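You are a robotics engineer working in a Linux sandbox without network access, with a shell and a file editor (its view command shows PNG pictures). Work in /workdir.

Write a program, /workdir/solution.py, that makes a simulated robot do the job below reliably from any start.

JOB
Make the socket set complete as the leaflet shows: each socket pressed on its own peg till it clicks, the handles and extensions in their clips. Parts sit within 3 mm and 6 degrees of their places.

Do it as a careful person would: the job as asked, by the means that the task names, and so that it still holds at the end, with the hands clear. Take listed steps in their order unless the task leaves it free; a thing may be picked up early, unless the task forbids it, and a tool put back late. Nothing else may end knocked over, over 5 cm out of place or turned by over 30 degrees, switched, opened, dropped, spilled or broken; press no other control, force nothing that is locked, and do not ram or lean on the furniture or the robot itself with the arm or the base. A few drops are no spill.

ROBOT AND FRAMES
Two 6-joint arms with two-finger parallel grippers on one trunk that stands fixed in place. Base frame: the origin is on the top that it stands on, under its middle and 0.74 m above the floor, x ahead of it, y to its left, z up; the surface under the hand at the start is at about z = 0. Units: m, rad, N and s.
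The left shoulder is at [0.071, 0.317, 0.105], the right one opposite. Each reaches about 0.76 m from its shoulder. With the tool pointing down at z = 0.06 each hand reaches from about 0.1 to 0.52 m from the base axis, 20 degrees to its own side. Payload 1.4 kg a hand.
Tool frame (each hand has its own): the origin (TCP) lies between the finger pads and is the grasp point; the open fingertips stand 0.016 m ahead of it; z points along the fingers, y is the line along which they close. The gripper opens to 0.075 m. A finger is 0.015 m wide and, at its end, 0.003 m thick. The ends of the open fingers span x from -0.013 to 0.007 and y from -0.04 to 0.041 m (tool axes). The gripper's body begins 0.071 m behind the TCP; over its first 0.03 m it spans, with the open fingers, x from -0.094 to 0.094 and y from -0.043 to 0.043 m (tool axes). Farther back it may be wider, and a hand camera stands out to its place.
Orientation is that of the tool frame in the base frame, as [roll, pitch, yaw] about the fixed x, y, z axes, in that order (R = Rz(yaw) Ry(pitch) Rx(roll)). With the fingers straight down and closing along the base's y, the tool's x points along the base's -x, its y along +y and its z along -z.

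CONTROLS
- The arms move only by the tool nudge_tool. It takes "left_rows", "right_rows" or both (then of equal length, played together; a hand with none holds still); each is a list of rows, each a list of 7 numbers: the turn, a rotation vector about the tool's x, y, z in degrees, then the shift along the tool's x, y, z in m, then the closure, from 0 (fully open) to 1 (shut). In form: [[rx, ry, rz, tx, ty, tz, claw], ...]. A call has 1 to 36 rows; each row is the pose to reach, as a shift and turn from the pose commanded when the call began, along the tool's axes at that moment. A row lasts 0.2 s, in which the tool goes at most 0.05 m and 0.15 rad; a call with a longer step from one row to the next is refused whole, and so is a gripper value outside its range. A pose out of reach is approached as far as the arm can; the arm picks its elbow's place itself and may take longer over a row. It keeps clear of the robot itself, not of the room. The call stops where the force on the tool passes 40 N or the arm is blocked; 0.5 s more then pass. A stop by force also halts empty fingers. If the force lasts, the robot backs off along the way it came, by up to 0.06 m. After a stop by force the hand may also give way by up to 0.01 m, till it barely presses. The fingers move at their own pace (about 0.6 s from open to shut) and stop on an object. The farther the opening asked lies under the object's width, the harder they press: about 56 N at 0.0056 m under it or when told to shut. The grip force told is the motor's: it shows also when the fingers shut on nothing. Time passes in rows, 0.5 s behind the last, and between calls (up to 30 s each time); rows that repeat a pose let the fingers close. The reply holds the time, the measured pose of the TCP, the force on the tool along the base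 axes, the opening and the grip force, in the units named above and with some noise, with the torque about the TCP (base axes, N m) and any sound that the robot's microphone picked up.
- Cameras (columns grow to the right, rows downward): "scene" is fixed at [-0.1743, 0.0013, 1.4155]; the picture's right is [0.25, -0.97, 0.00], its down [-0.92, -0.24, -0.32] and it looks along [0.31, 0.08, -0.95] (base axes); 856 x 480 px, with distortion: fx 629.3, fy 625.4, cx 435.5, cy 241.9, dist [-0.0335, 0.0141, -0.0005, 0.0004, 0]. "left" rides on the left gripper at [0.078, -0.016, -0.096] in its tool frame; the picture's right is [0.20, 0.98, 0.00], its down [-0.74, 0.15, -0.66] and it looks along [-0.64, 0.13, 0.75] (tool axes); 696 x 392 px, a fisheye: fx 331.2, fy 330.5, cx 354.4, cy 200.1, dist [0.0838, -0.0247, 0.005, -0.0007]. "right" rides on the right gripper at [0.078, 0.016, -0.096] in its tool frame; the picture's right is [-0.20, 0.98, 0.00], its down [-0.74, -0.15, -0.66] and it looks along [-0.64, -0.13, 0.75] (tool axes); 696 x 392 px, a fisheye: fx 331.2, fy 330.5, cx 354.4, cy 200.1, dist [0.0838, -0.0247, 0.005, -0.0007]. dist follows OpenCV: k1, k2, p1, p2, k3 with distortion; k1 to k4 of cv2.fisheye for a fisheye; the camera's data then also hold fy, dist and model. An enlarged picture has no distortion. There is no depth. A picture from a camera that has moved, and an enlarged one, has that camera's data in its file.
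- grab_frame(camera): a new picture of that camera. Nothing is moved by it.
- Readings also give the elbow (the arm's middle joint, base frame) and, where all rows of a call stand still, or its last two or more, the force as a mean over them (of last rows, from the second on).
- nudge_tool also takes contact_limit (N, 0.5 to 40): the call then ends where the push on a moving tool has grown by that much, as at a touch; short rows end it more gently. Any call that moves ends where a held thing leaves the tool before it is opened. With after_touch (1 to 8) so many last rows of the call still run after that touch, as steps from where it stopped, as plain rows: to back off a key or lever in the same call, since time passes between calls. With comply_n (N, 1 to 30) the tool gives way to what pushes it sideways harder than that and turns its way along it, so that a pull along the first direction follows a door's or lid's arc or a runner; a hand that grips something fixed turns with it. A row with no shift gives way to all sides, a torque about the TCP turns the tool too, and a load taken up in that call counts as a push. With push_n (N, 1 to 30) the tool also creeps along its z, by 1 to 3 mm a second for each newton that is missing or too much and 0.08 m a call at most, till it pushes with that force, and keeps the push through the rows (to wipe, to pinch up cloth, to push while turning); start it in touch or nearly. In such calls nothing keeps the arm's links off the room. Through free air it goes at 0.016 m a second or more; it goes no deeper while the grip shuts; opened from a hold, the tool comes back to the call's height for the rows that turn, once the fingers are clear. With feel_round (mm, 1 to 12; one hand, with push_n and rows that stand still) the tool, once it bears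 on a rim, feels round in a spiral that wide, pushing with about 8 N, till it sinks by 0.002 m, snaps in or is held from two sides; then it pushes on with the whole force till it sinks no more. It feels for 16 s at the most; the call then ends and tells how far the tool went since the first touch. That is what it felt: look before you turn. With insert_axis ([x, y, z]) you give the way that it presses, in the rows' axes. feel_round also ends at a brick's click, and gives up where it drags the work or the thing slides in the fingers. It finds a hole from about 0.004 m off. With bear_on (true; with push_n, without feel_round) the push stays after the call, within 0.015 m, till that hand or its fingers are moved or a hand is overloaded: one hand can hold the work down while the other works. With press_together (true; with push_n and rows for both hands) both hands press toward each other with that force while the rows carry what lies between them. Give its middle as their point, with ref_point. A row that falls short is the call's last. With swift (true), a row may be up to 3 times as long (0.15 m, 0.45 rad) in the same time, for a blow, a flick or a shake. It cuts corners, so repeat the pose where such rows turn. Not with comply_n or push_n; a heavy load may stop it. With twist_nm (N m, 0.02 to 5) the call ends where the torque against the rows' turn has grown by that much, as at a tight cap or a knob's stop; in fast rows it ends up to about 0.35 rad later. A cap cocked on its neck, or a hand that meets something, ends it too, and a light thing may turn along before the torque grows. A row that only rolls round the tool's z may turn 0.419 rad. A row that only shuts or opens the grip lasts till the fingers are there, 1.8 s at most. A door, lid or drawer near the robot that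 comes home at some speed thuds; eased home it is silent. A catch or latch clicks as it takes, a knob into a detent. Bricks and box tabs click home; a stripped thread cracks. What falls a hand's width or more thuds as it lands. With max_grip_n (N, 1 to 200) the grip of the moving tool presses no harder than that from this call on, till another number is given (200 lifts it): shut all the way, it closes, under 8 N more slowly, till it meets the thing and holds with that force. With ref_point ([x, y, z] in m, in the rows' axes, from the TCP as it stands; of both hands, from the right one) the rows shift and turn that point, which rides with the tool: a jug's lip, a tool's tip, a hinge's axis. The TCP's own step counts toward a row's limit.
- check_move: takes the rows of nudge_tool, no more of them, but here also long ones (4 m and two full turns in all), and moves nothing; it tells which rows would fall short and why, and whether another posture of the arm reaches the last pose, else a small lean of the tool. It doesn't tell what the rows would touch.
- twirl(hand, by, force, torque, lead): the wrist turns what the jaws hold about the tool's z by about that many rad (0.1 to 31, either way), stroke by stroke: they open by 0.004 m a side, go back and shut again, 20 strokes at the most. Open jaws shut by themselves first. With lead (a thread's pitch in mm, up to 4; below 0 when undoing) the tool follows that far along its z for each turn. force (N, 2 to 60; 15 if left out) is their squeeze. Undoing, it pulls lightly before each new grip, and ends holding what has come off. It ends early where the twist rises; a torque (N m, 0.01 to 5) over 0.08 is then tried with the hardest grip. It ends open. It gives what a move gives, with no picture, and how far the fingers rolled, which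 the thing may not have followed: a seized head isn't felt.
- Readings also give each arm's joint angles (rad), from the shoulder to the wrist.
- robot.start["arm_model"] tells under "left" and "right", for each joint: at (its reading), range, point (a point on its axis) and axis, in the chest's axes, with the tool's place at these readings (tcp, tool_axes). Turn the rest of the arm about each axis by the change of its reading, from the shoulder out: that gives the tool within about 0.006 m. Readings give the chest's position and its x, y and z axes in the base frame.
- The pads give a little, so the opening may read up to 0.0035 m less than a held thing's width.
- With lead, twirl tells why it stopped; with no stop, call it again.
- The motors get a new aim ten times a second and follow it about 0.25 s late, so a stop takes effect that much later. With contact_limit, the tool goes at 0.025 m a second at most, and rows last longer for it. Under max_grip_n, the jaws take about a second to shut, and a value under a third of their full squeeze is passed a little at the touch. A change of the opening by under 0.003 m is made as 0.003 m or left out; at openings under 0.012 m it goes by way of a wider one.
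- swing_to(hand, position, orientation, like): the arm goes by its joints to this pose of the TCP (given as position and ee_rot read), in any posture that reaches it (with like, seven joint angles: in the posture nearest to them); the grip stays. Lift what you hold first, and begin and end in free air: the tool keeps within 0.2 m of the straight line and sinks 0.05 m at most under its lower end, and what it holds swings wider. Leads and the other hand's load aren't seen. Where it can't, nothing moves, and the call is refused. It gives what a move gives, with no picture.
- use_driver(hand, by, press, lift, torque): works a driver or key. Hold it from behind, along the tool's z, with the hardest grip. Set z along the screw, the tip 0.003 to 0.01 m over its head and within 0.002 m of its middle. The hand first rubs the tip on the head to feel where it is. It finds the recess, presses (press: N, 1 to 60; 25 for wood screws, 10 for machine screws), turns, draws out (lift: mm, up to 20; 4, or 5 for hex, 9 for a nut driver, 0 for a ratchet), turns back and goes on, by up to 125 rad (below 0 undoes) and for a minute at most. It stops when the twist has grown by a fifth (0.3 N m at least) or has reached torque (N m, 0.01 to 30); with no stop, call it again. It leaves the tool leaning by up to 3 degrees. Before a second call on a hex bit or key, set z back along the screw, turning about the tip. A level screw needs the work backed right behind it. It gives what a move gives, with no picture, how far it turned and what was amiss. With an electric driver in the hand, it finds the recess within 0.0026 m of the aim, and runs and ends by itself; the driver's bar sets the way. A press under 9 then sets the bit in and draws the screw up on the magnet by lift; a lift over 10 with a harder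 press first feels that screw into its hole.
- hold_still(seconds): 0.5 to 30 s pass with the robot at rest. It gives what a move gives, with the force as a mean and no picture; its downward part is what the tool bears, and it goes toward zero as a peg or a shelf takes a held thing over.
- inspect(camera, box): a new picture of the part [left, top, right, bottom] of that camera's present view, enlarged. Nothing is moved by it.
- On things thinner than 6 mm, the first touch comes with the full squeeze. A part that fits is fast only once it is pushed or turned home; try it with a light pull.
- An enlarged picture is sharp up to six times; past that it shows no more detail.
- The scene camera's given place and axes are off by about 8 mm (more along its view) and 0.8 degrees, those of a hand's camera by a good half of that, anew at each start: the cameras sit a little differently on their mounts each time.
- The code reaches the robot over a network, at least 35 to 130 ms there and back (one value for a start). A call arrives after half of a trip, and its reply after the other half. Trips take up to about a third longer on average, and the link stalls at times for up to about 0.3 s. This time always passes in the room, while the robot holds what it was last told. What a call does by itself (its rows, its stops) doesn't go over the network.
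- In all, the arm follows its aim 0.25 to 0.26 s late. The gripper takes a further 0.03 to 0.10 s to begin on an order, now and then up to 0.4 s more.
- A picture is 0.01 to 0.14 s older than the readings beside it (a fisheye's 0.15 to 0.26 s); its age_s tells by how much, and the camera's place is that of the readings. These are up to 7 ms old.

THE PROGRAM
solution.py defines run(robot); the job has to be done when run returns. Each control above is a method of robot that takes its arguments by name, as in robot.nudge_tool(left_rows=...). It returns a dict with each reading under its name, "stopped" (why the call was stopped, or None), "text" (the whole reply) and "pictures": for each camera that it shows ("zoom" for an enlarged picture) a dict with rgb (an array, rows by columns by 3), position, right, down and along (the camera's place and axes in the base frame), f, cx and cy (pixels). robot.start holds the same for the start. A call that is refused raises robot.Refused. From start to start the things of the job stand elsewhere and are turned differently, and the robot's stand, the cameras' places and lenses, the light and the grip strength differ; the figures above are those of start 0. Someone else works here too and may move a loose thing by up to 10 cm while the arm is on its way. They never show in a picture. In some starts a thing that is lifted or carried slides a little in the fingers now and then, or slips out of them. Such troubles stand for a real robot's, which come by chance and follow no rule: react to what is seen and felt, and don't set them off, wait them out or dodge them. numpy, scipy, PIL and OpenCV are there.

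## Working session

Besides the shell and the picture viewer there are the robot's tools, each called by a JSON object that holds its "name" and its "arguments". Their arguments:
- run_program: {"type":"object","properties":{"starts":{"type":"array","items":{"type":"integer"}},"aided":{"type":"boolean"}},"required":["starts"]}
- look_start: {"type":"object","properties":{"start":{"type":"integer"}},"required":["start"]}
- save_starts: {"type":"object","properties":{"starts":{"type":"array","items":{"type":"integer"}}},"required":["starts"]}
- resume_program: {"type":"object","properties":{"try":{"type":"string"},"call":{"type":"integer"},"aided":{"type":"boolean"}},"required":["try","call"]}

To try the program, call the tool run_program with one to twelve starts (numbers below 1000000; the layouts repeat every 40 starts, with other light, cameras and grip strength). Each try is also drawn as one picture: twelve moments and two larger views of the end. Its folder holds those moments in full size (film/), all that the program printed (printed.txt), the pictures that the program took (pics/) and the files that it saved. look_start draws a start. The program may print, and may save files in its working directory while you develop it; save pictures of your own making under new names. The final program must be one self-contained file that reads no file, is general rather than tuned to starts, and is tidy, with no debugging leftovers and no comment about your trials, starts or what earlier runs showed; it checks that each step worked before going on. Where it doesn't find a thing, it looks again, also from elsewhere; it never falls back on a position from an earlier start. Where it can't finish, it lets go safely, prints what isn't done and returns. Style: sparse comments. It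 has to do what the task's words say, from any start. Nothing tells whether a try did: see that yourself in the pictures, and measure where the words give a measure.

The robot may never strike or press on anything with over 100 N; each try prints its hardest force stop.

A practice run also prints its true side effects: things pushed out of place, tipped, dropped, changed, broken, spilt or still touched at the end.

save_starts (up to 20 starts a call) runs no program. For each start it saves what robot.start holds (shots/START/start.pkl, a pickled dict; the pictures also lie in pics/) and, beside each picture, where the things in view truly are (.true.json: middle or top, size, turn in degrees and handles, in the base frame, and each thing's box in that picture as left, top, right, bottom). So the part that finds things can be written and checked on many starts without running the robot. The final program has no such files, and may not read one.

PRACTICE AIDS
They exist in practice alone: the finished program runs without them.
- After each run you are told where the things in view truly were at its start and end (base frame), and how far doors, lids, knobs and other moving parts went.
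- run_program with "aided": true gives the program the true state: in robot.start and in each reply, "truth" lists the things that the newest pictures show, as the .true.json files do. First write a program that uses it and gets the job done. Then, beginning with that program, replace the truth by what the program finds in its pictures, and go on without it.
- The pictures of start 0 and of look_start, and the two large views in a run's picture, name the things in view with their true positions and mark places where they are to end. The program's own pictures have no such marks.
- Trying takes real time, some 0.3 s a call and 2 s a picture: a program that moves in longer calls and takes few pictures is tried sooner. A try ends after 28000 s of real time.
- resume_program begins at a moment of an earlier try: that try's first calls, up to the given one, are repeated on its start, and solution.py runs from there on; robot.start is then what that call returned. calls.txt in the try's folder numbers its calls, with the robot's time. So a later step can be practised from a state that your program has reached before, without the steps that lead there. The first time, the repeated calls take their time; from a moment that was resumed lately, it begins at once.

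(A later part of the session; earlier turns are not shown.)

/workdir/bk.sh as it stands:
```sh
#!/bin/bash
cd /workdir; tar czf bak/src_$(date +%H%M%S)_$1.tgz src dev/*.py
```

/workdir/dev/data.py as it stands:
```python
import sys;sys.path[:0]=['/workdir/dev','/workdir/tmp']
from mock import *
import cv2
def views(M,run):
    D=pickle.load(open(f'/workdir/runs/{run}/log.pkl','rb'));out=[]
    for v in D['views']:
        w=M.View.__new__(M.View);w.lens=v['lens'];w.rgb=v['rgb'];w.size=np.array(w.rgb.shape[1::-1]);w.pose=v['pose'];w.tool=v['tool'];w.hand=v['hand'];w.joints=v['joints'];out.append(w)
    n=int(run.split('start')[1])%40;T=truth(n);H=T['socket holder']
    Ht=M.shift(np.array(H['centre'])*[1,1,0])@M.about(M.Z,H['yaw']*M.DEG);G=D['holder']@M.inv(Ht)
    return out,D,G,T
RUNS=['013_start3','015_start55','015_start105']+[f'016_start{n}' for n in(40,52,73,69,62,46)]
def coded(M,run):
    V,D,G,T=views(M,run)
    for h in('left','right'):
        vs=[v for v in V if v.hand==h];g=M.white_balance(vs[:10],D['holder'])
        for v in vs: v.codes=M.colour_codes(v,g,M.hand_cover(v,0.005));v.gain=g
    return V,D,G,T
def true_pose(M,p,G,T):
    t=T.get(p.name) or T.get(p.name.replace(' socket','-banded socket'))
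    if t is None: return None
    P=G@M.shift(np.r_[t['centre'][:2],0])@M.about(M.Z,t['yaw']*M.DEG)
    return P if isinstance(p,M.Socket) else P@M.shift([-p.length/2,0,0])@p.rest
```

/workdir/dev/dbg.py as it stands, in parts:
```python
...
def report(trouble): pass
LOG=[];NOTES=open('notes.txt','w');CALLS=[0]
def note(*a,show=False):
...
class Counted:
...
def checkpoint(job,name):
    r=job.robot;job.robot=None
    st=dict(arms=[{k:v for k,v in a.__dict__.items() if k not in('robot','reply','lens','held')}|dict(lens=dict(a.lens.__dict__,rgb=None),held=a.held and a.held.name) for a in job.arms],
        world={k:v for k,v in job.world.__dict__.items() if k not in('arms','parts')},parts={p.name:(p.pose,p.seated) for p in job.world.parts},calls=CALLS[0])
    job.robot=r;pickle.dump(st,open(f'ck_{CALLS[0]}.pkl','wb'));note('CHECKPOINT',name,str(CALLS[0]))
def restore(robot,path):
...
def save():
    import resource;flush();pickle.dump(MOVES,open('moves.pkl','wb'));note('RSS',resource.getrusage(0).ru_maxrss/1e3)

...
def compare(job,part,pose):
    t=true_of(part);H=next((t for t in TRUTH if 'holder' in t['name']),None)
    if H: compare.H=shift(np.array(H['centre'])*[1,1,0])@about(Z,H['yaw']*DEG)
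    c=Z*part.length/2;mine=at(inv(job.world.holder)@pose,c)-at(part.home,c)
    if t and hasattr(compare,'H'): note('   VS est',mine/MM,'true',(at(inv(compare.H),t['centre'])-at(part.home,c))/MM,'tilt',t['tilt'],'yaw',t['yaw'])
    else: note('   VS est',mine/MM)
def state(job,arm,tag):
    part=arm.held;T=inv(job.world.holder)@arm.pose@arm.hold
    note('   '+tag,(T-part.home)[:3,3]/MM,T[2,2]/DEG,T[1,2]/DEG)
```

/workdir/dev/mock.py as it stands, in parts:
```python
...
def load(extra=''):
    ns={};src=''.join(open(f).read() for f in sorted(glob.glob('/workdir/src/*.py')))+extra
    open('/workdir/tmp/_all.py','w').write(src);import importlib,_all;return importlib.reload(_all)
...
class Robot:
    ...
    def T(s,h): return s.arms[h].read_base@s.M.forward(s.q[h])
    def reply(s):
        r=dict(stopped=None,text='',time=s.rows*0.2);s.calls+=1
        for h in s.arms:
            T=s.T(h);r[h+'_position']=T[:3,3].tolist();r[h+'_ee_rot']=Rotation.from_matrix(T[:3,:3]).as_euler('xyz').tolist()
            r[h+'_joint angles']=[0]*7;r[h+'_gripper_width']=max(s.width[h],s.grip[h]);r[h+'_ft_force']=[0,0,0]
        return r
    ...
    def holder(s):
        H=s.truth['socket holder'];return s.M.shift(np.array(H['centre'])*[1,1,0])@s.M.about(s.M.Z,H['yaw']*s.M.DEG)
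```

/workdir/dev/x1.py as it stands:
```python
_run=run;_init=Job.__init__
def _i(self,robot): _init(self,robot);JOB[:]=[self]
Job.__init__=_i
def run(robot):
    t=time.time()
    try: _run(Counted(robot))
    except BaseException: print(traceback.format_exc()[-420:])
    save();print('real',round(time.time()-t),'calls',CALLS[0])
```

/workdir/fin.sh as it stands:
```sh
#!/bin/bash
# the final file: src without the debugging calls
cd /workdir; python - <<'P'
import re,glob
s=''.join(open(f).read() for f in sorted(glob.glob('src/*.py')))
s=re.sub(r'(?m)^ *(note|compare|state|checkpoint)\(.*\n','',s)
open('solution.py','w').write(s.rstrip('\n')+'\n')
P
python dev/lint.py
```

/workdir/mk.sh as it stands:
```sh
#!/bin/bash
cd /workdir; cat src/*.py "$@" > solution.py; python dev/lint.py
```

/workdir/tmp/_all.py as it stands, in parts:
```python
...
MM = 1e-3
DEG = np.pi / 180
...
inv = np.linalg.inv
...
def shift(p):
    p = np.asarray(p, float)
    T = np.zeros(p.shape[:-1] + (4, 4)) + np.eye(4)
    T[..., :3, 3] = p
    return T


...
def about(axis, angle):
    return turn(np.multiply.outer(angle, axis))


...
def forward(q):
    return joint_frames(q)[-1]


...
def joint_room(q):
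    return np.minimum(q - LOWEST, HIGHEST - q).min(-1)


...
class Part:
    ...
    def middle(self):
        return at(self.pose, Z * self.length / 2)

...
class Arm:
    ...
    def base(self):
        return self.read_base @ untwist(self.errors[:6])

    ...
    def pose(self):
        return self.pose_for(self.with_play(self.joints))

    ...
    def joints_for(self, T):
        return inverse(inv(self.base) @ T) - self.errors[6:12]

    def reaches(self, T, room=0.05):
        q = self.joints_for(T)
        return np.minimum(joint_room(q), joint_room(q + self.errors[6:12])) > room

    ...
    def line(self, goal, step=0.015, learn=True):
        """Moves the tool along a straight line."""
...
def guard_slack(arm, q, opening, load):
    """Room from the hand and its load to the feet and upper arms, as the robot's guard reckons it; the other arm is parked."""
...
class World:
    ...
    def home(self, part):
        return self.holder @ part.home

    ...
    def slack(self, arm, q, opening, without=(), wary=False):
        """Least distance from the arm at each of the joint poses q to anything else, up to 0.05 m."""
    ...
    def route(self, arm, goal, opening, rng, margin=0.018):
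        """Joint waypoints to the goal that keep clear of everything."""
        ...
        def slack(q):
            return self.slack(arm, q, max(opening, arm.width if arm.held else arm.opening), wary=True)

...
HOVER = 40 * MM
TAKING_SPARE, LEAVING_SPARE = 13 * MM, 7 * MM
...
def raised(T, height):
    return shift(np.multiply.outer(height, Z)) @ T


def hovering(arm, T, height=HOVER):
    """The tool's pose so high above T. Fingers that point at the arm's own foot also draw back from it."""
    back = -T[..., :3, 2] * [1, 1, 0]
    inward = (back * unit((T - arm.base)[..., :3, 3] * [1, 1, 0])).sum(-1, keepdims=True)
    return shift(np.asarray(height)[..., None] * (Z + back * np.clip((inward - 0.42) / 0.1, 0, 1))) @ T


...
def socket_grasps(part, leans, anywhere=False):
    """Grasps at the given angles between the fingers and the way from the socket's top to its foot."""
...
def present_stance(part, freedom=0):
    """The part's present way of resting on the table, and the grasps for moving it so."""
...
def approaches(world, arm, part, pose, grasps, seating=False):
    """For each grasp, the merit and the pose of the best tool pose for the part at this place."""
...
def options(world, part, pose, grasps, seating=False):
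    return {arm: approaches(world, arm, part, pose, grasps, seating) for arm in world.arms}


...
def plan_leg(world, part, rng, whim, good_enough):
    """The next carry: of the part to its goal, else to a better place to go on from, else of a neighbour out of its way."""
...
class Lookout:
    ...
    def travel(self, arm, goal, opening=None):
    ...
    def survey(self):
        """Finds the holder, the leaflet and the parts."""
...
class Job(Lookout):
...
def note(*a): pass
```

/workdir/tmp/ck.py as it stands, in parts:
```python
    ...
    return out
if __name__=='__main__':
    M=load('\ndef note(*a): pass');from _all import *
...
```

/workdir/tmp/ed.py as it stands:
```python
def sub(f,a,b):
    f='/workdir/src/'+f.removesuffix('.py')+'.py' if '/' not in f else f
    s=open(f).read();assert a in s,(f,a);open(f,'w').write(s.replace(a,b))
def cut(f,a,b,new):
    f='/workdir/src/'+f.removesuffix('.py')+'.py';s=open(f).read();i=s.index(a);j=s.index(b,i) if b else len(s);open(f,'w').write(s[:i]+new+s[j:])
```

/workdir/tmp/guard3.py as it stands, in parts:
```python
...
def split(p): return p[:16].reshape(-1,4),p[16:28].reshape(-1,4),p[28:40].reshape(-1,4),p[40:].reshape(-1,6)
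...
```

View /workdir/tmp/a.png

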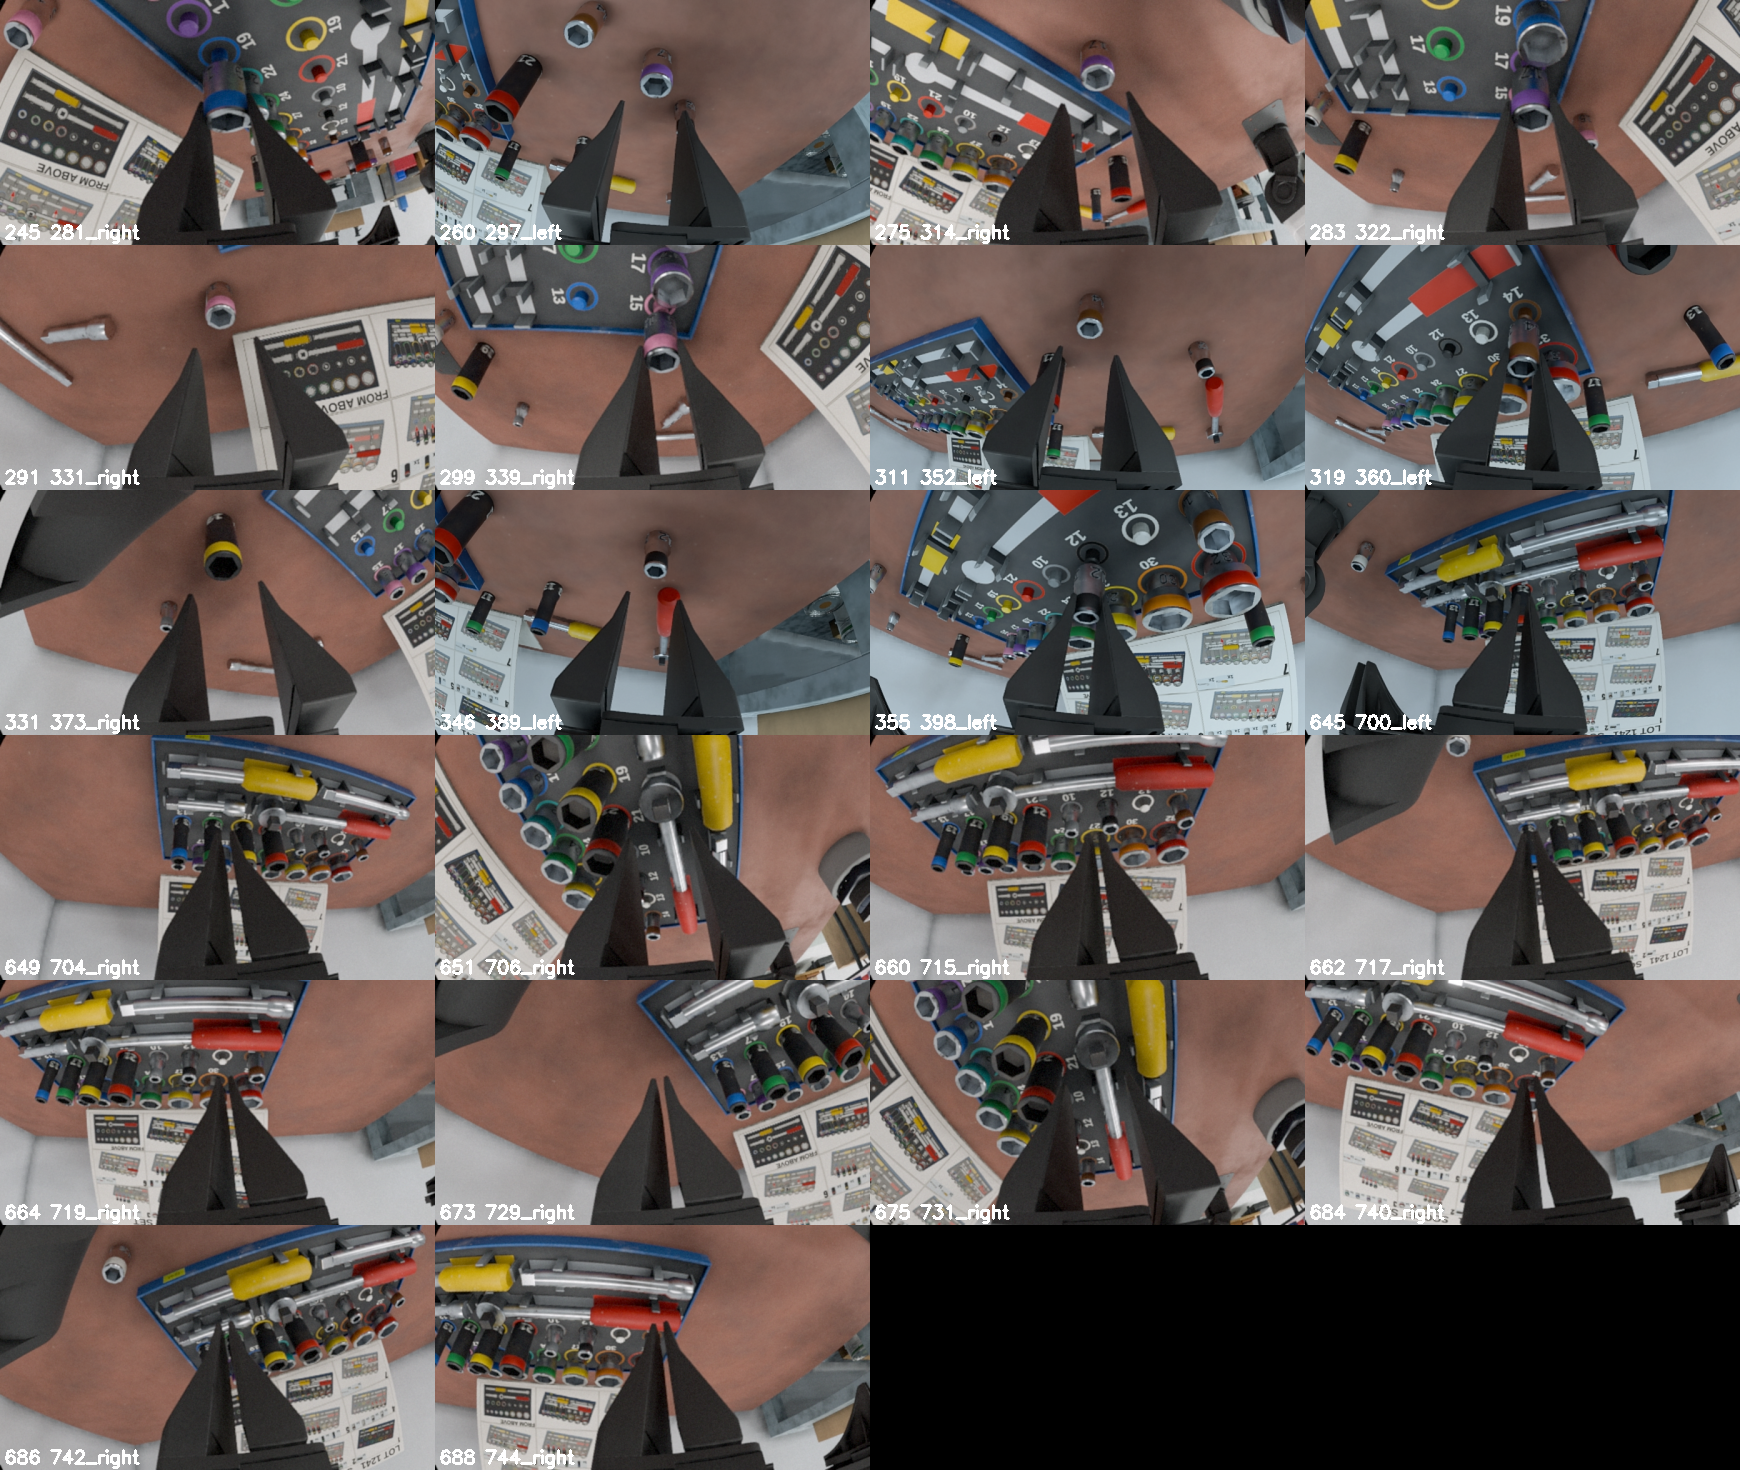

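```bash
cd /workdir && ls runs | grep -E "start(21|61|101|141|181|221|421|461)$"; cat > tmp/near.py <<'P'
import sys;sys.path[:0]=['/workdir/dev']
from data import *
M=load('\nimport traceback\ndef note(*a): pass\ndef compare(*a): pass\ndef state(*a): pass\ndef checkpoint(*a): pass');from _all import *
n=21;r=Robot(M,n);r.start=pickle.load(open('shots/661/start.pkl','rb'));job=Job(r);w=job.world
w.holder=r.holder();w.table_middle=w.holder[:3,3];w.leaflet=w.holder@shift(Y*.16)
print([a.read_base[:3,3] for a in job.arms])
for p in w.parts: p.pose,p.seated=w.home(p),True
part=w.parts[9];part.seated=False
for d in (0,-.004,-.008,.004):
  part.pose=shift([.138+d,-.289,0]);print('d',d)
  leans=[-80,-70,-60,-52,-45,-36,-24,-12,0,10,20,30,40,50,60]
  G=socket_grasps(part,leans)
  for a,(m,t) in options(w,part,part.pose,G).items(): print(a.hand,[(round(np.arccos(-g.hold[2,2])/DEG*np.sign(g.hold[0,2]),0),round(x,1)) for g,x in zip(G,m) if x>-99])
P
python tmp/near.py; grep -h -E "white|NO WAY" runs/*start21/notes.txt runs/*start61/notes.txt runs/*start101/notes.txt runs/*start141/notes.txt runs/*start421/notes.txt runs/*start461/notes.txt 2>/dev/null | head -30
```

```text
037_start61
040_start61
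041_start61
042_start61
044_start61
[array([0.0601, 0.3001, 0.105 ]), array([ 0.0601, -0.2999,  0.105 ])]
d 0
left []
right [(np.float64(52.0), np.float64(-26.0)), (np.float64(45.0), np.float64(-23.7)), (np.float64(36.0), np.float64(13.5)), (np.float64(24.0), np.float64(-24.5))]
d -0.004
left []
right [(np.float64(36.0), np.float64(11.0))]
d -0.008
left []
right [(np.float64(36.0), np.float64(7.0))]
d 0.004
left []
right [(np.float64(52.0), np.float64(-17.9)), (np.float64(45.0), np.float64(-12.0)), (np.float64(36.0), np.float64(12.4)), (np.float64(24.0), np.float64(-17.4))]
110   identify white socket [5.2, 4.3]
118   identify white socket [5.6, 4.8]
599 NO WAY white socket [154.0, -300.9, 19.0]
599 CHECKPOINT white socket 599
844 NO WAY white socket [154.0, -300.9, 19.0]
844 CHECKPOINT white socket 844
871 NO WAY white socket [154.0, -300.9, 19.0]
871 CHECKPOINT white socket 871
117   identify white socket [5.9, 5.1]
367 NO WAY white socket [154.6, -302.7, 19.0]
367 CHECKPOINT white socket 367
118   identify white socket 6.58
382 LEG white socket right -18.52 home
384 LEG white socket right -25.46 home
387 spot white socket 0.77 0.0 [-1.9, 1.9, 0.0]
402 CHECKPOINT white socket 402
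120   identify white socket 6.69
```

```bash
cd /workdir && cat > tmp/near2.py <<'P'
exec(open('tmp/near.py').read().split('for d in')[0])
np.set_printoptions(linewidth=200,precision=2,suppress=True)
part.pose=shift([.138,-.289,0]);arm=job.arms[1]
b=np.arctan2(*(part.pose[:3,3]-arm.base[:3,3])[1::-1])
for lean in range(-60,-14,3):
    g=socket_grasps(part,[lean])[0]
    spins=b+np.arange(-180,180,5)*DEG;T=part.pose@about(Z,spins)@inv(g.hold)
    q0=arm.joints_for(raised(T,-4*MM));qh=arm.joints_for(hovering(arm,T))
    ok=(joint_room(q0)>.05)&(joint_room(qh)>.05)
    out=[]
    for k in np.flatnonzero(ok):
        q=arm.joints_for(hovering(arm,T[k],np.array([0,.012,.025,HOVER])))
        s=w.slack(arm,q,g.width+TAKING_SPARE,without=[part]);gs=guard_slack(arm,q,g.width+TAKING_SPARE,np.zeros((0,4)))
        out.append((s.min(),round((spins[k]-b)/DEG),s/MM,gs/MM,q[0],q[3]))
    if out: o=max(out,key=lambda o:o[0]);print(lean,len(out),*o[1:])
    else: print(lean,'none',joint_room(q0).max(),joint_room(qh).max())
P
python tmp/near2.py; python - <<'P'
import pickle,glob,numpy as np
np.set_printoptions(linewidth=200,precision=1,suppress=True)
for d in sorted(glob.glob('/workdir/runs/06[34]*'))[:8]:
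    f=sorted(glob.glob(d+'/ck_*.pkl'))[-1]
    try: st=pickle.load(open(f,'rb'))
    except Exception as e: print(e);break
    print(st['arms'][1]['errors'][:12]*1e3)
P
```

```text
[array([0.0601, 0.3001, 0.105 ]), array([ 0.0601, -0.2999,  0.105 ])]
-60 38 -80 [-37. -25. -12.   3.] [6.93 7.06 9.32 3.72] [-0.87  0.56  2.38  1.21 -0.33  0.2 ] [-0.87  0.41  2.37  1.38 -0.33  0.2 ]
-57 35 -75 [-10.01   1.99   4.32  -3.19] [12.13  9.32  4.32 -3.19] [-0.8   0.43  2.37  1.3  -0.31  0.21] [-0.8   0.29  2.33  1.48 -0.31  0.21]
-54 38 -75 [-4.4   6.66  2.99 -3.72] [11.21  6.66  2.99 -3.72] [-0.79  0.37  2.38  1.29 -0.3   0.23] [-0.79  0.24  2.34  1.47 -0.3   0.23]
-51 39 -65 [ 1.29 12.23  4.12 -3.14] [14.71 12.23  4.12 -3.14] [-0.65  0.35  2.36  1.3  -0.26  0.22] [-0.65  0.22  2.31  1.48 -0.26  0.22]
-48 36 -60 [ 7.07 12.52  5.   -1.44] [15.92 12.52  5.   -1.44] [-0.58  0.3   2.35  1.3  -0.24  0.22] [-0.59  0.19  2.28  1.48 -0.24  0.22]
-45 36 -55 [12.91 13.48  7.42  3.03] [17.06 13.48  7.42  3.03] [-0.51  0.26  2.35  1.29 -0.22  0.22] [-0.52  0.17  2.25  1.48 -0.21  0.21]
-42 36 -50 [16.62 14.22  9.23  6.28] [18.13 14.22  9.23  6.28] [-0.44  0.21  2.35  1.29 -0.19  0.22] [-0.46  0.15  2.23  1.47 -0.18  0.21]
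-39 42 -40 [10.31 17.39 15.52 16.62] [14.8  17.39 15.52 16.62] [-0.32  0.18  2.34  1.28 -0.15  0.19] [-0.34  0.15  2.18  1.47 -0.14  0.17]
-36 51 -35 [ 8.06 14.31 14.65 14.91] [10.63 14.31 14.65 14.91] [-0.25  0.13  2.35  1.27 -0.13  0.18] [-0.27  0.1   2.2   1.46 -0.12  0.16]
-33 51 -35 [ 7.98 12.71  9.02  5.63] [ 7.98 12.71  9.02  5.63] [-0.25  0.07  2.37  1.26 -0.12  0.19] [-0.26  0.02  2.25  1.44 -0.12  0.18]
-30 49 -30 [3.   8.58 7.29 2.46] [3.   8.58 7.29 2.46] [-0.19  0.03  2.38  1.25 -0.1   0.17] [-0.19 -0.04  2.27  1.43 -0.1   0.17]
-27 49 -30 [ 0.45  6.92  4.38 -2.07] [ 0.45  6.92  4.38 -2.07] [-0.18 -0.03  2.4   1.23 -0.09  0.18] [-0.18 -0.11  2.3   1.42 -0.09  0.18]
-24 47 -30 [-1.82  4.59  2.52 -2.84] [-1.82  4.59  2.52 -2.84] [-0.17 -0.09  2.43  1.22 -0.09  0.2 ] [-0.17 -0.17  2.31  1.41 -0.09  0.2 ]
-21 47 -30 [-3.78  2.5   0.79 -3.6 ] [-3.78  2.5   0.79 -3.6 ] [-0.16 -0.16  2.45  1.21 -0.08  0.21] [-0.16 -0.22  2.33  1.4  -0.08  0.21]
-18 47 -30 [-5.4   0.68 -0.8  -4.36] [-5.4   0.68 -0.8  -4.36] [-0.15 -0.22  2.47  1.2  -0.07  0.22] [-0.15 -0.28  2.34  1.38 -0.07  0.22]
-15 47 -30 [-6.65 -0.85 -2.2  -5.27] [-6.65 -0.85 -2.2  -5.27] [-0.14 -0.28  2.49  1.19 -0.06  0.24] [-0.14 -0.34  2.36  1.37 -0.06  0.24]
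[  3.2  16.1  -5.4  -2.9 -13.9 -55.5  -2.2   7.3   2.9  66.   -0.6 -57.3]
[ -5.  -20.7  -0.4 -14.  -21.7  32.6   1.3  15.8  -4.2 -91.  -19.7  31.3]
[  8.3  -8.4  -6.1  -1.3 -24.4  44.8   1.8  12.4  -0.1  20.5 -32.1  41.9]
[  5.4  14.2  -6.8  -3.2 -17.2 -55.   -2.2   9.1  12.5  81.   29.7 -47.8]
[  6.3 -10.5  -2.9   0.7 -10.8  30.    1.2   6.5   8.1  15.9 -10.5  42.9]
[ -4.4  12.3  -3.3   1.8 -15.1 -80.   -2.5   7.    8.8  13.9 -26.8 -73.7]
[ 18.5  -8.7  -0.4  -1.8 -12.8  16.6   0.7  15.5   4.3  43.9 -32.3   9.5]
[ 16.3 -15.3  -9.3  -0.6 -22.1  10.7   0.4  18.3 -13.3  87.5  -5.6 -12.2]
```

```bash
cd /workdir && python - <<'P'
import sys; sys.path.insert(0,'tmp')
from ed import sub
sub('g_plan','HOVER = 40 * MM\n','HOVER, LOW_HOVER = 40 * MM, 18 * MM\n')
sub('g_plan','''    cost: float


def crosswise''','''    cost: float


def crosswise''')
sub('g_plan','''        return part.rest, socket_grasps(part, [-45, -36, -24, -12, 0, 10, 20, 30, 40])
''','''        return part.rest, socket_grasps(part, range(-54, 42, 3) if freedom else [-45, -36, -24, -12, 0, 10, 20, 30, 40])
''')
sub('g_plan','def approaches(world, arm, part, pose, grasps, seating=False):','def approaches(world, arm, part, pose, grasps, seating=False, hover=HOVER):')
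sub('g_plan','& arm.reaches(hovering(arm, tools))','& arm.reaches(hovering(arm, tools, hover))')
sub('g_plan','hovering(arm, tools[chosen], [[0], [0.012], [0.025], [HOVER]])','hovering(arm, tools[chosen], hover * np.c_[[0, 0.3, 0.625, 1]])')
sub('g_plan','''def options(world, part, pose, grasps, seating=False):
    return {arm: approaches(world, arm, part, pose, grasps, seating) for arm in world.arms}''','''def options(world, part, pose, grasps, seating=False, hover=HOVER):
    return {arm: approaches(world, arm, part, pose, grasps, seating, hover) for arm in world.arms}''')
P
cat > tmp/near3.py <<'P'
exec(open('tmp/near.py').read().split('for d in')[0])
arm=job.arms[1];part=w.parts[int(sys.argv[1])];w.parts[9].seated=True;w.parts[9].pose=w.home(w.parts[9]);part.seated=False
def best(fr,h):
    G=present_stance(part,fr)[1];m=approaches(w,arm,part,part.pose,G,hover=h)[0]-[g.cost for g in G];return '%4.0f'%max(m.max(),-99)
for e in (-.1,0,.1):
  arm.errors[9]=e
  for b in (8,50):
    print(e,b,end=': ')
    for rad in (.066,.072,.079,.09,.1):
        part.pose=shift([.0601+rad*np.cos(b*DEG),-.2999+rad*np.sin(b*DEG),0]);print(int(rad*1e3),best(0,HOVER),best(1,HOVER),best(1,.025),best(1,.018),best(1,.012),end=' | ')
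    print()
P
python tmp/near3.py 9
```

```text
[array([0.0601, 0.3001, 0.105 ]), array([ 0.0601, -0.2999,  0.105 ])]
-0.1 8: 66  -99  -99  -99  -99  -99 | 72  -99  -99  -99  -99  -31 | 79  -99  -99  -27  -23  -19 | 90  -99  -99    3    5    6 | 100  -99  -26    5    7    9 | 
-0.1 50: 66  -99  -99  -99  -99  -99 | 72  -99  -99  -99  -99  -99 | 79  -99  -99  -99  -99  -99 | 90  -99  -99  -99  -99  -99 | 100  -99  -99  -25  -25  -24 | 
0 8: 66  -20    5    7    8    8 | 72    6   10   10   11   11 | 79   10   10   11   11   11 | 90    8   10   12   12   12 | 100   13   13   13   13   13 | 
0 50: 66  -99  -99  -99  -99  -99 | 72  -99  -99  -29  -27  -27 | 79  -30  -27  -16  -16  -16 | 90    6    6   10   10   10 | 100   12   12   12   12   12 | 
0.1 8: 66    5    6    8    8    8 | 72   11   11   11   11   11 | 79   12   12   12   12   12 | 90   13   13   13   13   13 | 100   14   14   14   14   14 | 
0.1 50: 66  -14    5    5    5    5 | 72    9    9    9    9    9 | 79   12   12   12   12   12 | 90   13   14   14   14   14 | 100   14   14   14   14   14 | 
```

```bash
cd /workdir && cat > dev/x11.py <<'P'
def run(robot):
    t=time.time();robot=Counted(robot)
    try:
        job=Job(robot);job.survey();checkpoint(job,'survey');w=job.world
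        print((job.arms[1].errors*1e3).round(),w.parts[9].middle.round(4),job.arms[1].base[:3,3].round(4))
    except Exception: print(traceback.format_exc()[-420:])
    save();print('real',round(time.time()-t),'calls',CALLS[0])
P
./mk.sh dev/dbg.py dev/x1.py dev/x11.py
```

```text
unused: ['LOW_HOVER']
```

{"name": "run_program", "arguments": {"starts": [661], "aided": true}}

```text
start 661: the program ran to its end; ended at 202 s after 111 calls; force stops 0; side effects: none; picture: runs/070_start661/film.png
truly, at the start (base frame, m): socket holder middle [0.296, -0.114, 0.018], turned -91.0 degrees; ratchet handle middle [0.455, 0.35, 0.017], turned 14.0 degrees; short extension middle [0.42, -0.467, 0.01], turned -106.0 degrees; long extension middle [0.405, -0.56, 0.009], turned 5.0 degrees; spinner handle middle [0.491, 0.2, 0.013], turned -103.0 degrees; red-banded socket middle [0.173, 0.127, 0.021], turned -114.0 degrees; orange-banded socket middle [0.103, -0.471, 0.021], turned -44.0 degrees; yellow-banded socket middle [0.285, 0.186, 0.021], turned 70.0 degrees; green-banded socket middle [0.287, -0.436, 0.021], turned 73.0 degrees; teal-banded socket middle [0.352, 0.263, 0.019], turned -116.0 degrees; blue-banded socket middle [0.238, -0.352, 0.019], turned -79.0 degrees; purple-banded socket middle [0.236, 0.25, 0.019], turned 10.0 degrees; pink-banded socket middle [0.442, -0.315, 0.019], turned -179.0 degrees; brown-banded socket middle [0.206, 0.19, 0.019], turned -25.0 degrees; white-banded socket middle [0.138, -0.289, 0.019], turned -53.0 degrees; black-banded socket middle [0.285, 0.293, 0.019], turned 125.0 degrees
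truly, at the end (base frame, m): socket holder middle [0.296, -0.114, 0.018], turned -91.0 degrees; ratchet handle middle [0.455, 0.35, 0.017], turned 14.0 degrees; short extension middle [0.42, -0.467, 0.01], turned -106.0 degrees; long extension middle [0.405, -0.56, 0.009], turned 5.0 degrees; spinner handle middle [0.491, 0.2, 0.013], turned -103.0 degrees; red-banded socket middle [0.173, 0.127, 0.021], turned -114.0 degrees; orange-banded socket middle [0.103, -0.471, 0.021], turned -44.0 degrees; yellow-banded socket middle [0.285, 0.186, 0.021], turned 70.0 degrees; green-banded socket middle [0.287, -0.436, 0.021], turned 73.0 degrees; teal-banded socket middle [0.352, 0.263, 0.019], turned -116.0 degrees; blue-banded socket middle [0.238, -0.352, 0.019], turned -79.0 degrees; purple-banded socket middle [0.236, 0.25, 0.019], turned 10.0 degrees; pink-banded socket middle [0.442, -0.315, 0.019], turned -179.0 degrees; brown-banded socket middle [0.206, 0.19, 0.019], turned -25.0 degrees; white-banded socket middle [0.138, -0.289, 0.019], turned -53.0 degrees; black-banded socket middle [0.285, 0.293, 0.019], turned 125.0 degrees
[-52.  -3.  -5.  -7.  -2. -53.  -2.  -0. -16. -67.  27.  48.  -3.   1.
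   6.  -5.  -0.   5.] [ 0.1054 -0.2977  0.019 ] [ 0.008  -0.3025  0.0997]
real 149 calls 111
```

```bash
cd /workdir && cat dev/ck.py; cat > tmp/near4.py <<'P'
import sys;sys.path[:0]=['/workdir/dev']
from data import *
M=load('\n'+open('dev/dbg.py').read().replace("open('notes.txt','w')","open('/dev/null','w')")+'\ndef compare(*a): pass\ndef state(*a): pass');from _all import *
np.set_printoptions(linewidth=200,precision=2,suppress=True)
r=Robot(M,21);r.start=pickle.load(open('shots/661/start.pkl','rb'))
job=restore(r,'runs/070_start661/ck_111.pkl');w=job.world;arm=job.arms[1];part=w.parts[9]
for p in w.parts:
    if p is not part: p.pose,p.seated=w.home(p),True
if __name__=='__main__':
  b=np.arctan2(*(part.pose[:3,3]-arm.base[:3,3])[1::-1])
  for hov in (HOVER,.018):
   print('hover',hov)
   for lean in range(-57,-8,4):
    g=socket_grasps(part,[lean])[0]
    spins=b+np.arange(-180,180,5)*DEG;T=part.pose@about(Z,spins)@inv(g.hold)
    ok=arm.reaches(raised(T,-4*MM))&arm.reaches(hovering(arm,T,hov))
    out=[]
    for k in np.flatnonzero(ok):
        q=arm.joints_for(hovering(arm,T[k],hov*np.array([0,.3,.625,1])))
        s=w.slack(arm,q,g.width+TAKING_SPARE,without=[part]);gs=guard_slack(arm,q,g.width+TAKING_SPARE,np.zeros((0,4)))
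        out.append((s.min(),round((spins[k]-b)/DEG),s/MM,gs/MM,q[0],q[3]))
    if out: o=max(out,key=lambda o:o[0]);print(lean,len(out),*o[1:])
    else: print(lean,'none')
P
python tmp/near4.py
```

```text
import pickle,sys,glob,re,time,numpy as np
sys.path[:0]=['/workdir/dev']
from drops import *
M=load('\ndef note(*a): pass')
from _all import *
def world_at(run,call=None):
    d=glob.glob('/workdir/runs/'+run)[0];fs=sorted(glob.glob(d+'/ck_*'),key=lambda f:int(f.split('_')[-1][:-4]))
    ck=pickle.load(open(fs[0] if call is None else fs[call] if call<0 else f'{d}/ck_{call}.pkl','rb'))
    arms=[]
    for a in ck['arms']:
        b=Arm.__new__(Arm);b.__dict__.update(a);b.held=None;b.__dict__.setdefault('refused',[]);arms.append(b)
    w=World(arms);w.__dict__.update(ck['world']);w.table_middle=w.holder[:3,3]
    for p in w.parts: p.pose,p.seated=ck['parts'][p.name]
    return w
hover 0.04
-57 12 -115 [-26.88 -25.59 -23.36 -23.76] [-26.88 -25.59 -23.36 -23.76] [-1.32  0.28  2.6   1.27 -0.51  0.3 ] [-1.32  0.11  2.55  1.48 -0.51  0.3 ]
-53 6 -115 [-27.   -24.15 -24.54 -23.93] [-27.   -24.15 -24.54 -23.93] [-1.3   0.18  2.61  1.27 -0.5   0.35] [-1.3   0.02  2.55  1.48 -0.5   0.35]
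-49 none
-45 none
-41 none
-37 none
-33 5 85 [-15.14 -14.62 -12.83 -10.08] [-15.14 -14.62 -12.83 -10.08] [ 0.99 -0.09  2.51  1.29  0.28 -0.57] [ 0.98 -0.18  2.4   1.49  0.28 -0.58]
-29 15 65 [-5.09 -4.35 -3.57 -7.25] [-5.09 -4.35 -3.57 -7.25] [ 0.75 -0.06  2.43  1.3   0.2  -0.49] [ 0.74 -0.14  2.33  1.48  0.2  -0.49]
-25 26 -40 [ 7.67  3.52 -1.37 -4.7 ] [ 7.67  3.52 -1.37 -4.7 ] [-0.28 -0.04  2.38  1.3  -0.17  0.24] [-0.28 -0.11  2.27  1.48 -0.16  0.24]
-21 41 -20 [-1.5   0.79  0.85 -2.59] [-1.5   0.79  0.85 -2.59] [-0.08 -0.07  2.37  1.29 -0.09  0.1 ] [-0.08 -0.14  2.26  1.47 -0.09  0.1 ]
-17 43 -20 [-4.56 -1.03 -0.28 -4.  ] [-4.56 -1.03 -0.28 -4.  ] [-0.07 -0.15  2.4   1.27 -0.08  0.12] [-0.07 -0.21  2.28  1.45 -0.08  0.12]
-13 43 -25 [-4.33  0.25 -2.96 -6.43] [-4.33  0.25 -2.96 -6.43] [-0.1  -0.24  2.44  1.25 -0.09  0.18] [-0.1  -0.29  2.31  1.43 -0.09  0.18]
-9 43 -25 [-7.46 -1.16 -5.53 -7.65] [-7.46 -1.16 -5.53 -7.65] [-0.08 -0.32  2.47  1.23 -0.07  0.2 ] [-0.09 -0.36  2.33  1.41 -0.07  0.19]
hover 0.018
-57 37 -95 [-10.01  -5.72  -7.16  -8.57] [-4.2  -5.72 -7.16 -8.57] [-1.02  0.37  2.46  1.33 -0.47  0.26] [-1.02  0.3   2.44  1.42 -0.47  0.26]
-53 39 -75 [-2.51  2.89  7.17  5.67] [10.2   8.66  7.17  5.67] [-0.75  0.37  2.35  1.38 -0.39  0.23] [-0.75  0.31  2.33  1.46 -0.38  0.23]
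-49 42 -70 [5.13 9.7  8.46 7.24] [10.99  9.7   8.46  7.24] [-0.68  0.31  2.35  1.38 -0.35  0.24] [-0.68  0.26  2.32  1.46 -0.35  0.24]
-45 40 -55 [12.91 12.48 10.29  8.26] [14.83 12.48 10.29  8.26] [-0.5   0.29  2.3   1.39 -0.28  0.21] [-0.5   0.25  2.26  1.47 -0.28  0.2 ]
-41 43 -45 [14.38 13.09 12.17 11.73] [14.38 13.09 12.17 11.73] [-0.38  0.25  2.28  1.39 -0.23  0.18] [-0.39  0.23  2.22  1.47 -0.22  0.17]
-37 55 -40 [12.84 12.09 10.8   9.91] [13.69 12.09 10.8   9.91] [-0.31  0.19  2.29  1.37 -0.2   0.17] [-0.32  0.17  2.23  1.46 -0.19  0.17]
-33 55 -30 [ 7.88 10.72 11.12 10.28] [11.5  12.35 11.12 10.28] [-0.2   0.14  2.3   1.36 -0.15  0.13] [-0.21  0.12  2.24  1.44 -0.15  0.13]
-29 55 -25 [5.45 7.43 8.48 6.69] [6.52 7.43 8.48 6.69] [-0.14  0.07  2.32  1.34 -0.12  0.11] [-0.15  0.04  2.27  1.42 -0.12  0.11]
-25 55 -25 [4.72 5.54 6.5  3.62] [4.72 5.54 6.5  3.62] [-0.13 -0.    2.35  1.31 -0.12  0.13] [-0.14 -0.04  2.3   1.39 -0.12  0.13]
-21 53 -25 [3.08 4.02 5.1  2.48] [3.08 4.02 5.1  2.48] [-0.12 -0.08  2.38  1.29 -0.11  0.14] [-0.13 -0.11  2.33  1.37 -0.11  0.14]
-17 53 -25 [-0.56  2.72  2.56  0.79] [-0.56  2.72  2.56  0.79] [-0.11 -0.16  2.41  1.27 -0.1   0.16] [-0.11 -0.19  2.35  1.35 -0.1   0.16]
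-13 54 -30 [ 0.54  1.85 -1.   -3.41] [ 0.54  1.85 -1.   -3.41] [-0.14 -0.25  2.44  1.25 -0.1   0.22] [-0.14 -0.27  2.39  1.33 -0.1   0.22]
-9 55 -30 [-2.76 -2.5  -2.21 -5.25] [-2.76 -2.5  -2.21 -5.25] [-0.12 -0.33  2.47  1.23 -0.08  0.25] [-0.12 -0.35  2.41  1.32 -0.08  0.25]
```

```bash
cd /workdir && python - <<'P'
import sys; sys.path.insert(0,'tmp')
from ed import sub
sub('g_plan','HOVER, LOW_HOVER = 40 * MM, 18 * MM\n','HOVER = 40 * MM\nLOW_HOVERS = 22 * MM, 12 * MM  # for parts so near an arm\'s foot that its wrist runs out of range higher up\n')
sub('g_plan','''    rest: np.ndarray = None  # the part's pose at the end, if that is not its home
''','''    rest: np.ndarray = None  # the part's pose at the end, if that is not its home
    hover: float = HOVER  # above the source
''')
sub('g_plan','''    for freedom in range(3):
        stance, grasps = present_stance(part, freedom)
        sources = options(world, part, part.pose, grasps)
''','''    for freedom, hover in enumerate([HOVER, HOVER, HOVER, *LOW_HOVERS]):
        stance, grasps = present_stance(part, min(freedom, 2))
        sources = options(world, part, part.pose, grasps, hover=hover)
''')
sub('g_plan','''                leg.merit = min(leg.merit, worth(pose))
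''','''                leg.merit, leg.hover = min(leg.merit, worth(pose)), hover
''')
sub('i_job','self.travel(arm, arm.joints_for(hovering(arm, leg.source)), opening)','self.travel(arm, arm.joints_for(hovering(arm, leg.source, leg.hover)), opening)')
sub('i_job','arm.line(hovering(arm, gripping))','arm.line(hovering(arm, gripping, leg.hover))')
P
cat > tmp/near5.py <<'P'
exec(open('tmp/near4.py').read().split("if __name__")[0])
P0=part.pose.copy();rng=np.random.default_rng(0)
for k,dx,dy in ((9,0,0),(9,-.006,0),(9,-.012,0),(9,0,.04),(0,.008,0),(14,0,-.01),(11,-.003,-.03)):
    for p in w.parts: p.pose,p.seated=w.home(p),True
    part=w.parts[k];part.seated=False;part.pose=shift([dx,dy,0])@P0;t=time.time()
    leg=plan_leg(w,part,rng,0,6)
    if leg.part is None: print(part.name,dx,dy,'NO WAY',round(time.time()-t));continue
    a=leg.arm;q=a.joints_for(hovering(a,leg.source,leg.hover));res=[]
    def setq(q):
        T=a.read_base@forward(q);a.reply=dict(a.reply);a.reply[a.hand+'_position']=T[:3,3];a.reply[a.hand+'_ee_rot']=Rotation.from_matrix(T[:3,:3]).as_euler('xyz')
    try:
        setq(a.parking);a.opening=.005;res.append(len(w.route(a,q,leg.grasp.width+TAKING_SPARE,rng)))
        setq(q);a.held,a.hold,a.width,a.opening=part,leg.grasp.hold,leg.grasp.width,0
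        res.append(len(w.route(a,a.joints_for(hovering(a,leg.target)),0,rng)))
    except Trouble as e: res.append(str(e))
    a.held=None
    print(part.name,dx,dy,leg.part.name,a.hand,round(leg.merit,1),leg.hover,round(np.arccos(-leg.grasp.hold[2,2])/DEG),'rest' if leg.rest is not None else 'home',res,round(time.time()-t),'s')
P
python tmp/near5.py
```

```text
white socket 0 0 white socket right 8.5 0.022 33 rest [1, 3] 36 s
white socket -0.006 0 white socket right 8.5 0.022 36 rest [1, 3] 54 s
white socket -0.012 0 white socket right 3.2 0.022 36 rest [1, 3] 26 s
white socket 0 0.04 white socket right 8.6 0.04 24 home [1, 3] 4 s
red socket 0.008 0 red socket right 3.9 0.04 24 home [1, 3] 3 s
deep green socket 0 -0.01 deep green socket right -19.8 0.012 24 rest [1, 2] 6 s
grey socket -0.003 -0.03 grey socket right 9.7 0.022 33 rest [1, 1] 7 s
```

```bash
cd /workdir && ./bk.sh lowhover; ./fin.sh; awk 'length>130' solution.py | wc -l; grep -n -i -E "note\(|compare\(|state\(|checkpoint|traceback|truth|open\(" solution.py; diff bak/final2.py solution.py; cp solution.py bak/final3.py
```

```text
unused: []
0
1399a1400
> LOW_HOVERS = 22 * MM, 12 * MM  # for parts so near an arm's foot that its wrist runs out of range higher up
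1486c1487
<         return part.rest, socket_grasps(part, [-45, -36, -24, -12, 0, 10, 20, 30, 40])
---
>         return part.rest, socket_grasps(part, range(-54, 42, 3) if freedom else [-45, -36, -24, -12, 0, 10, 20, 30, 40])
1505c1506
< def approaches(world, arm, part, pose, grasps, seating=False):
---
> def approaches(world, arm, part, pose, grasps, seating=False, hover=HOVER):
1511c1512
<     possible = (tools[..., 2, 2] < -0.5) & arm.reaches(raised(tools, -4 * MM)) & arm.reaches(hovering(arm, tools))
---
>     possible = (tools[..., 2, 2] < -0.5) & arm.reaches(raised(tools, -4 * MM)) & arm.reaches(hovering(arm, tools, hover))
1515c1516
<         q = arm.joints_for(hovering(arm, tools[chosen], [[0], [0.012], [0.025], [HOVER]]))
---
>         q = arm.joints_for(hovering(arm, tools[chosen], hover * np.c_[[0, 0.3, 0.625, 1]]))
1530,1531c1531,1532
< def options(world, part, pose, grasps, seating=False):
<     return {arm: approaches(world, arm, part, pose, grasps, seating) for arm in world.arms}
---
> def options(world, part, pose, grasps, seating=False, hover=HOVER):
>     return {arm: approaches(world, arm, part, pose, grasps, seating, hover) for arm in world.arms}
1543a1545
>     hover: float = HOVER  # above the source
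1577,1579c1579,1581
<     for freedom in range(3):
<         stance, grasps = present_stance(part, freedom)
<         sources = options(world, part, part.pose, grasps)
---
>     for freedom, hover in enumerate([HOVER, HOVER, HOVER, *LOW_HOVERS]):
>         stance, grasps = present_stance(part, min(freedom, 2))
>         sources = options(world, part, part.pose, grasps, hover=hover)
1587c1589
<                 leg.merit = min(leg.merit, worth(pose))
---
>                 leg.merit, leg.hover = min(leg.merit, worth(pose)), hover
1922c1924
<         self.travel(arm, arm.joints_for(hovering(arm, leg.source)), opening)
---
>         self.travel(arm, arm.joints_for(hovering(arm, leg.source, leg.hover)), opening)
1948c1950
<         arm.line(hovering(arm, gripping))
---
>         arm.line(hovering(arm, gripping, leg.hover))
```

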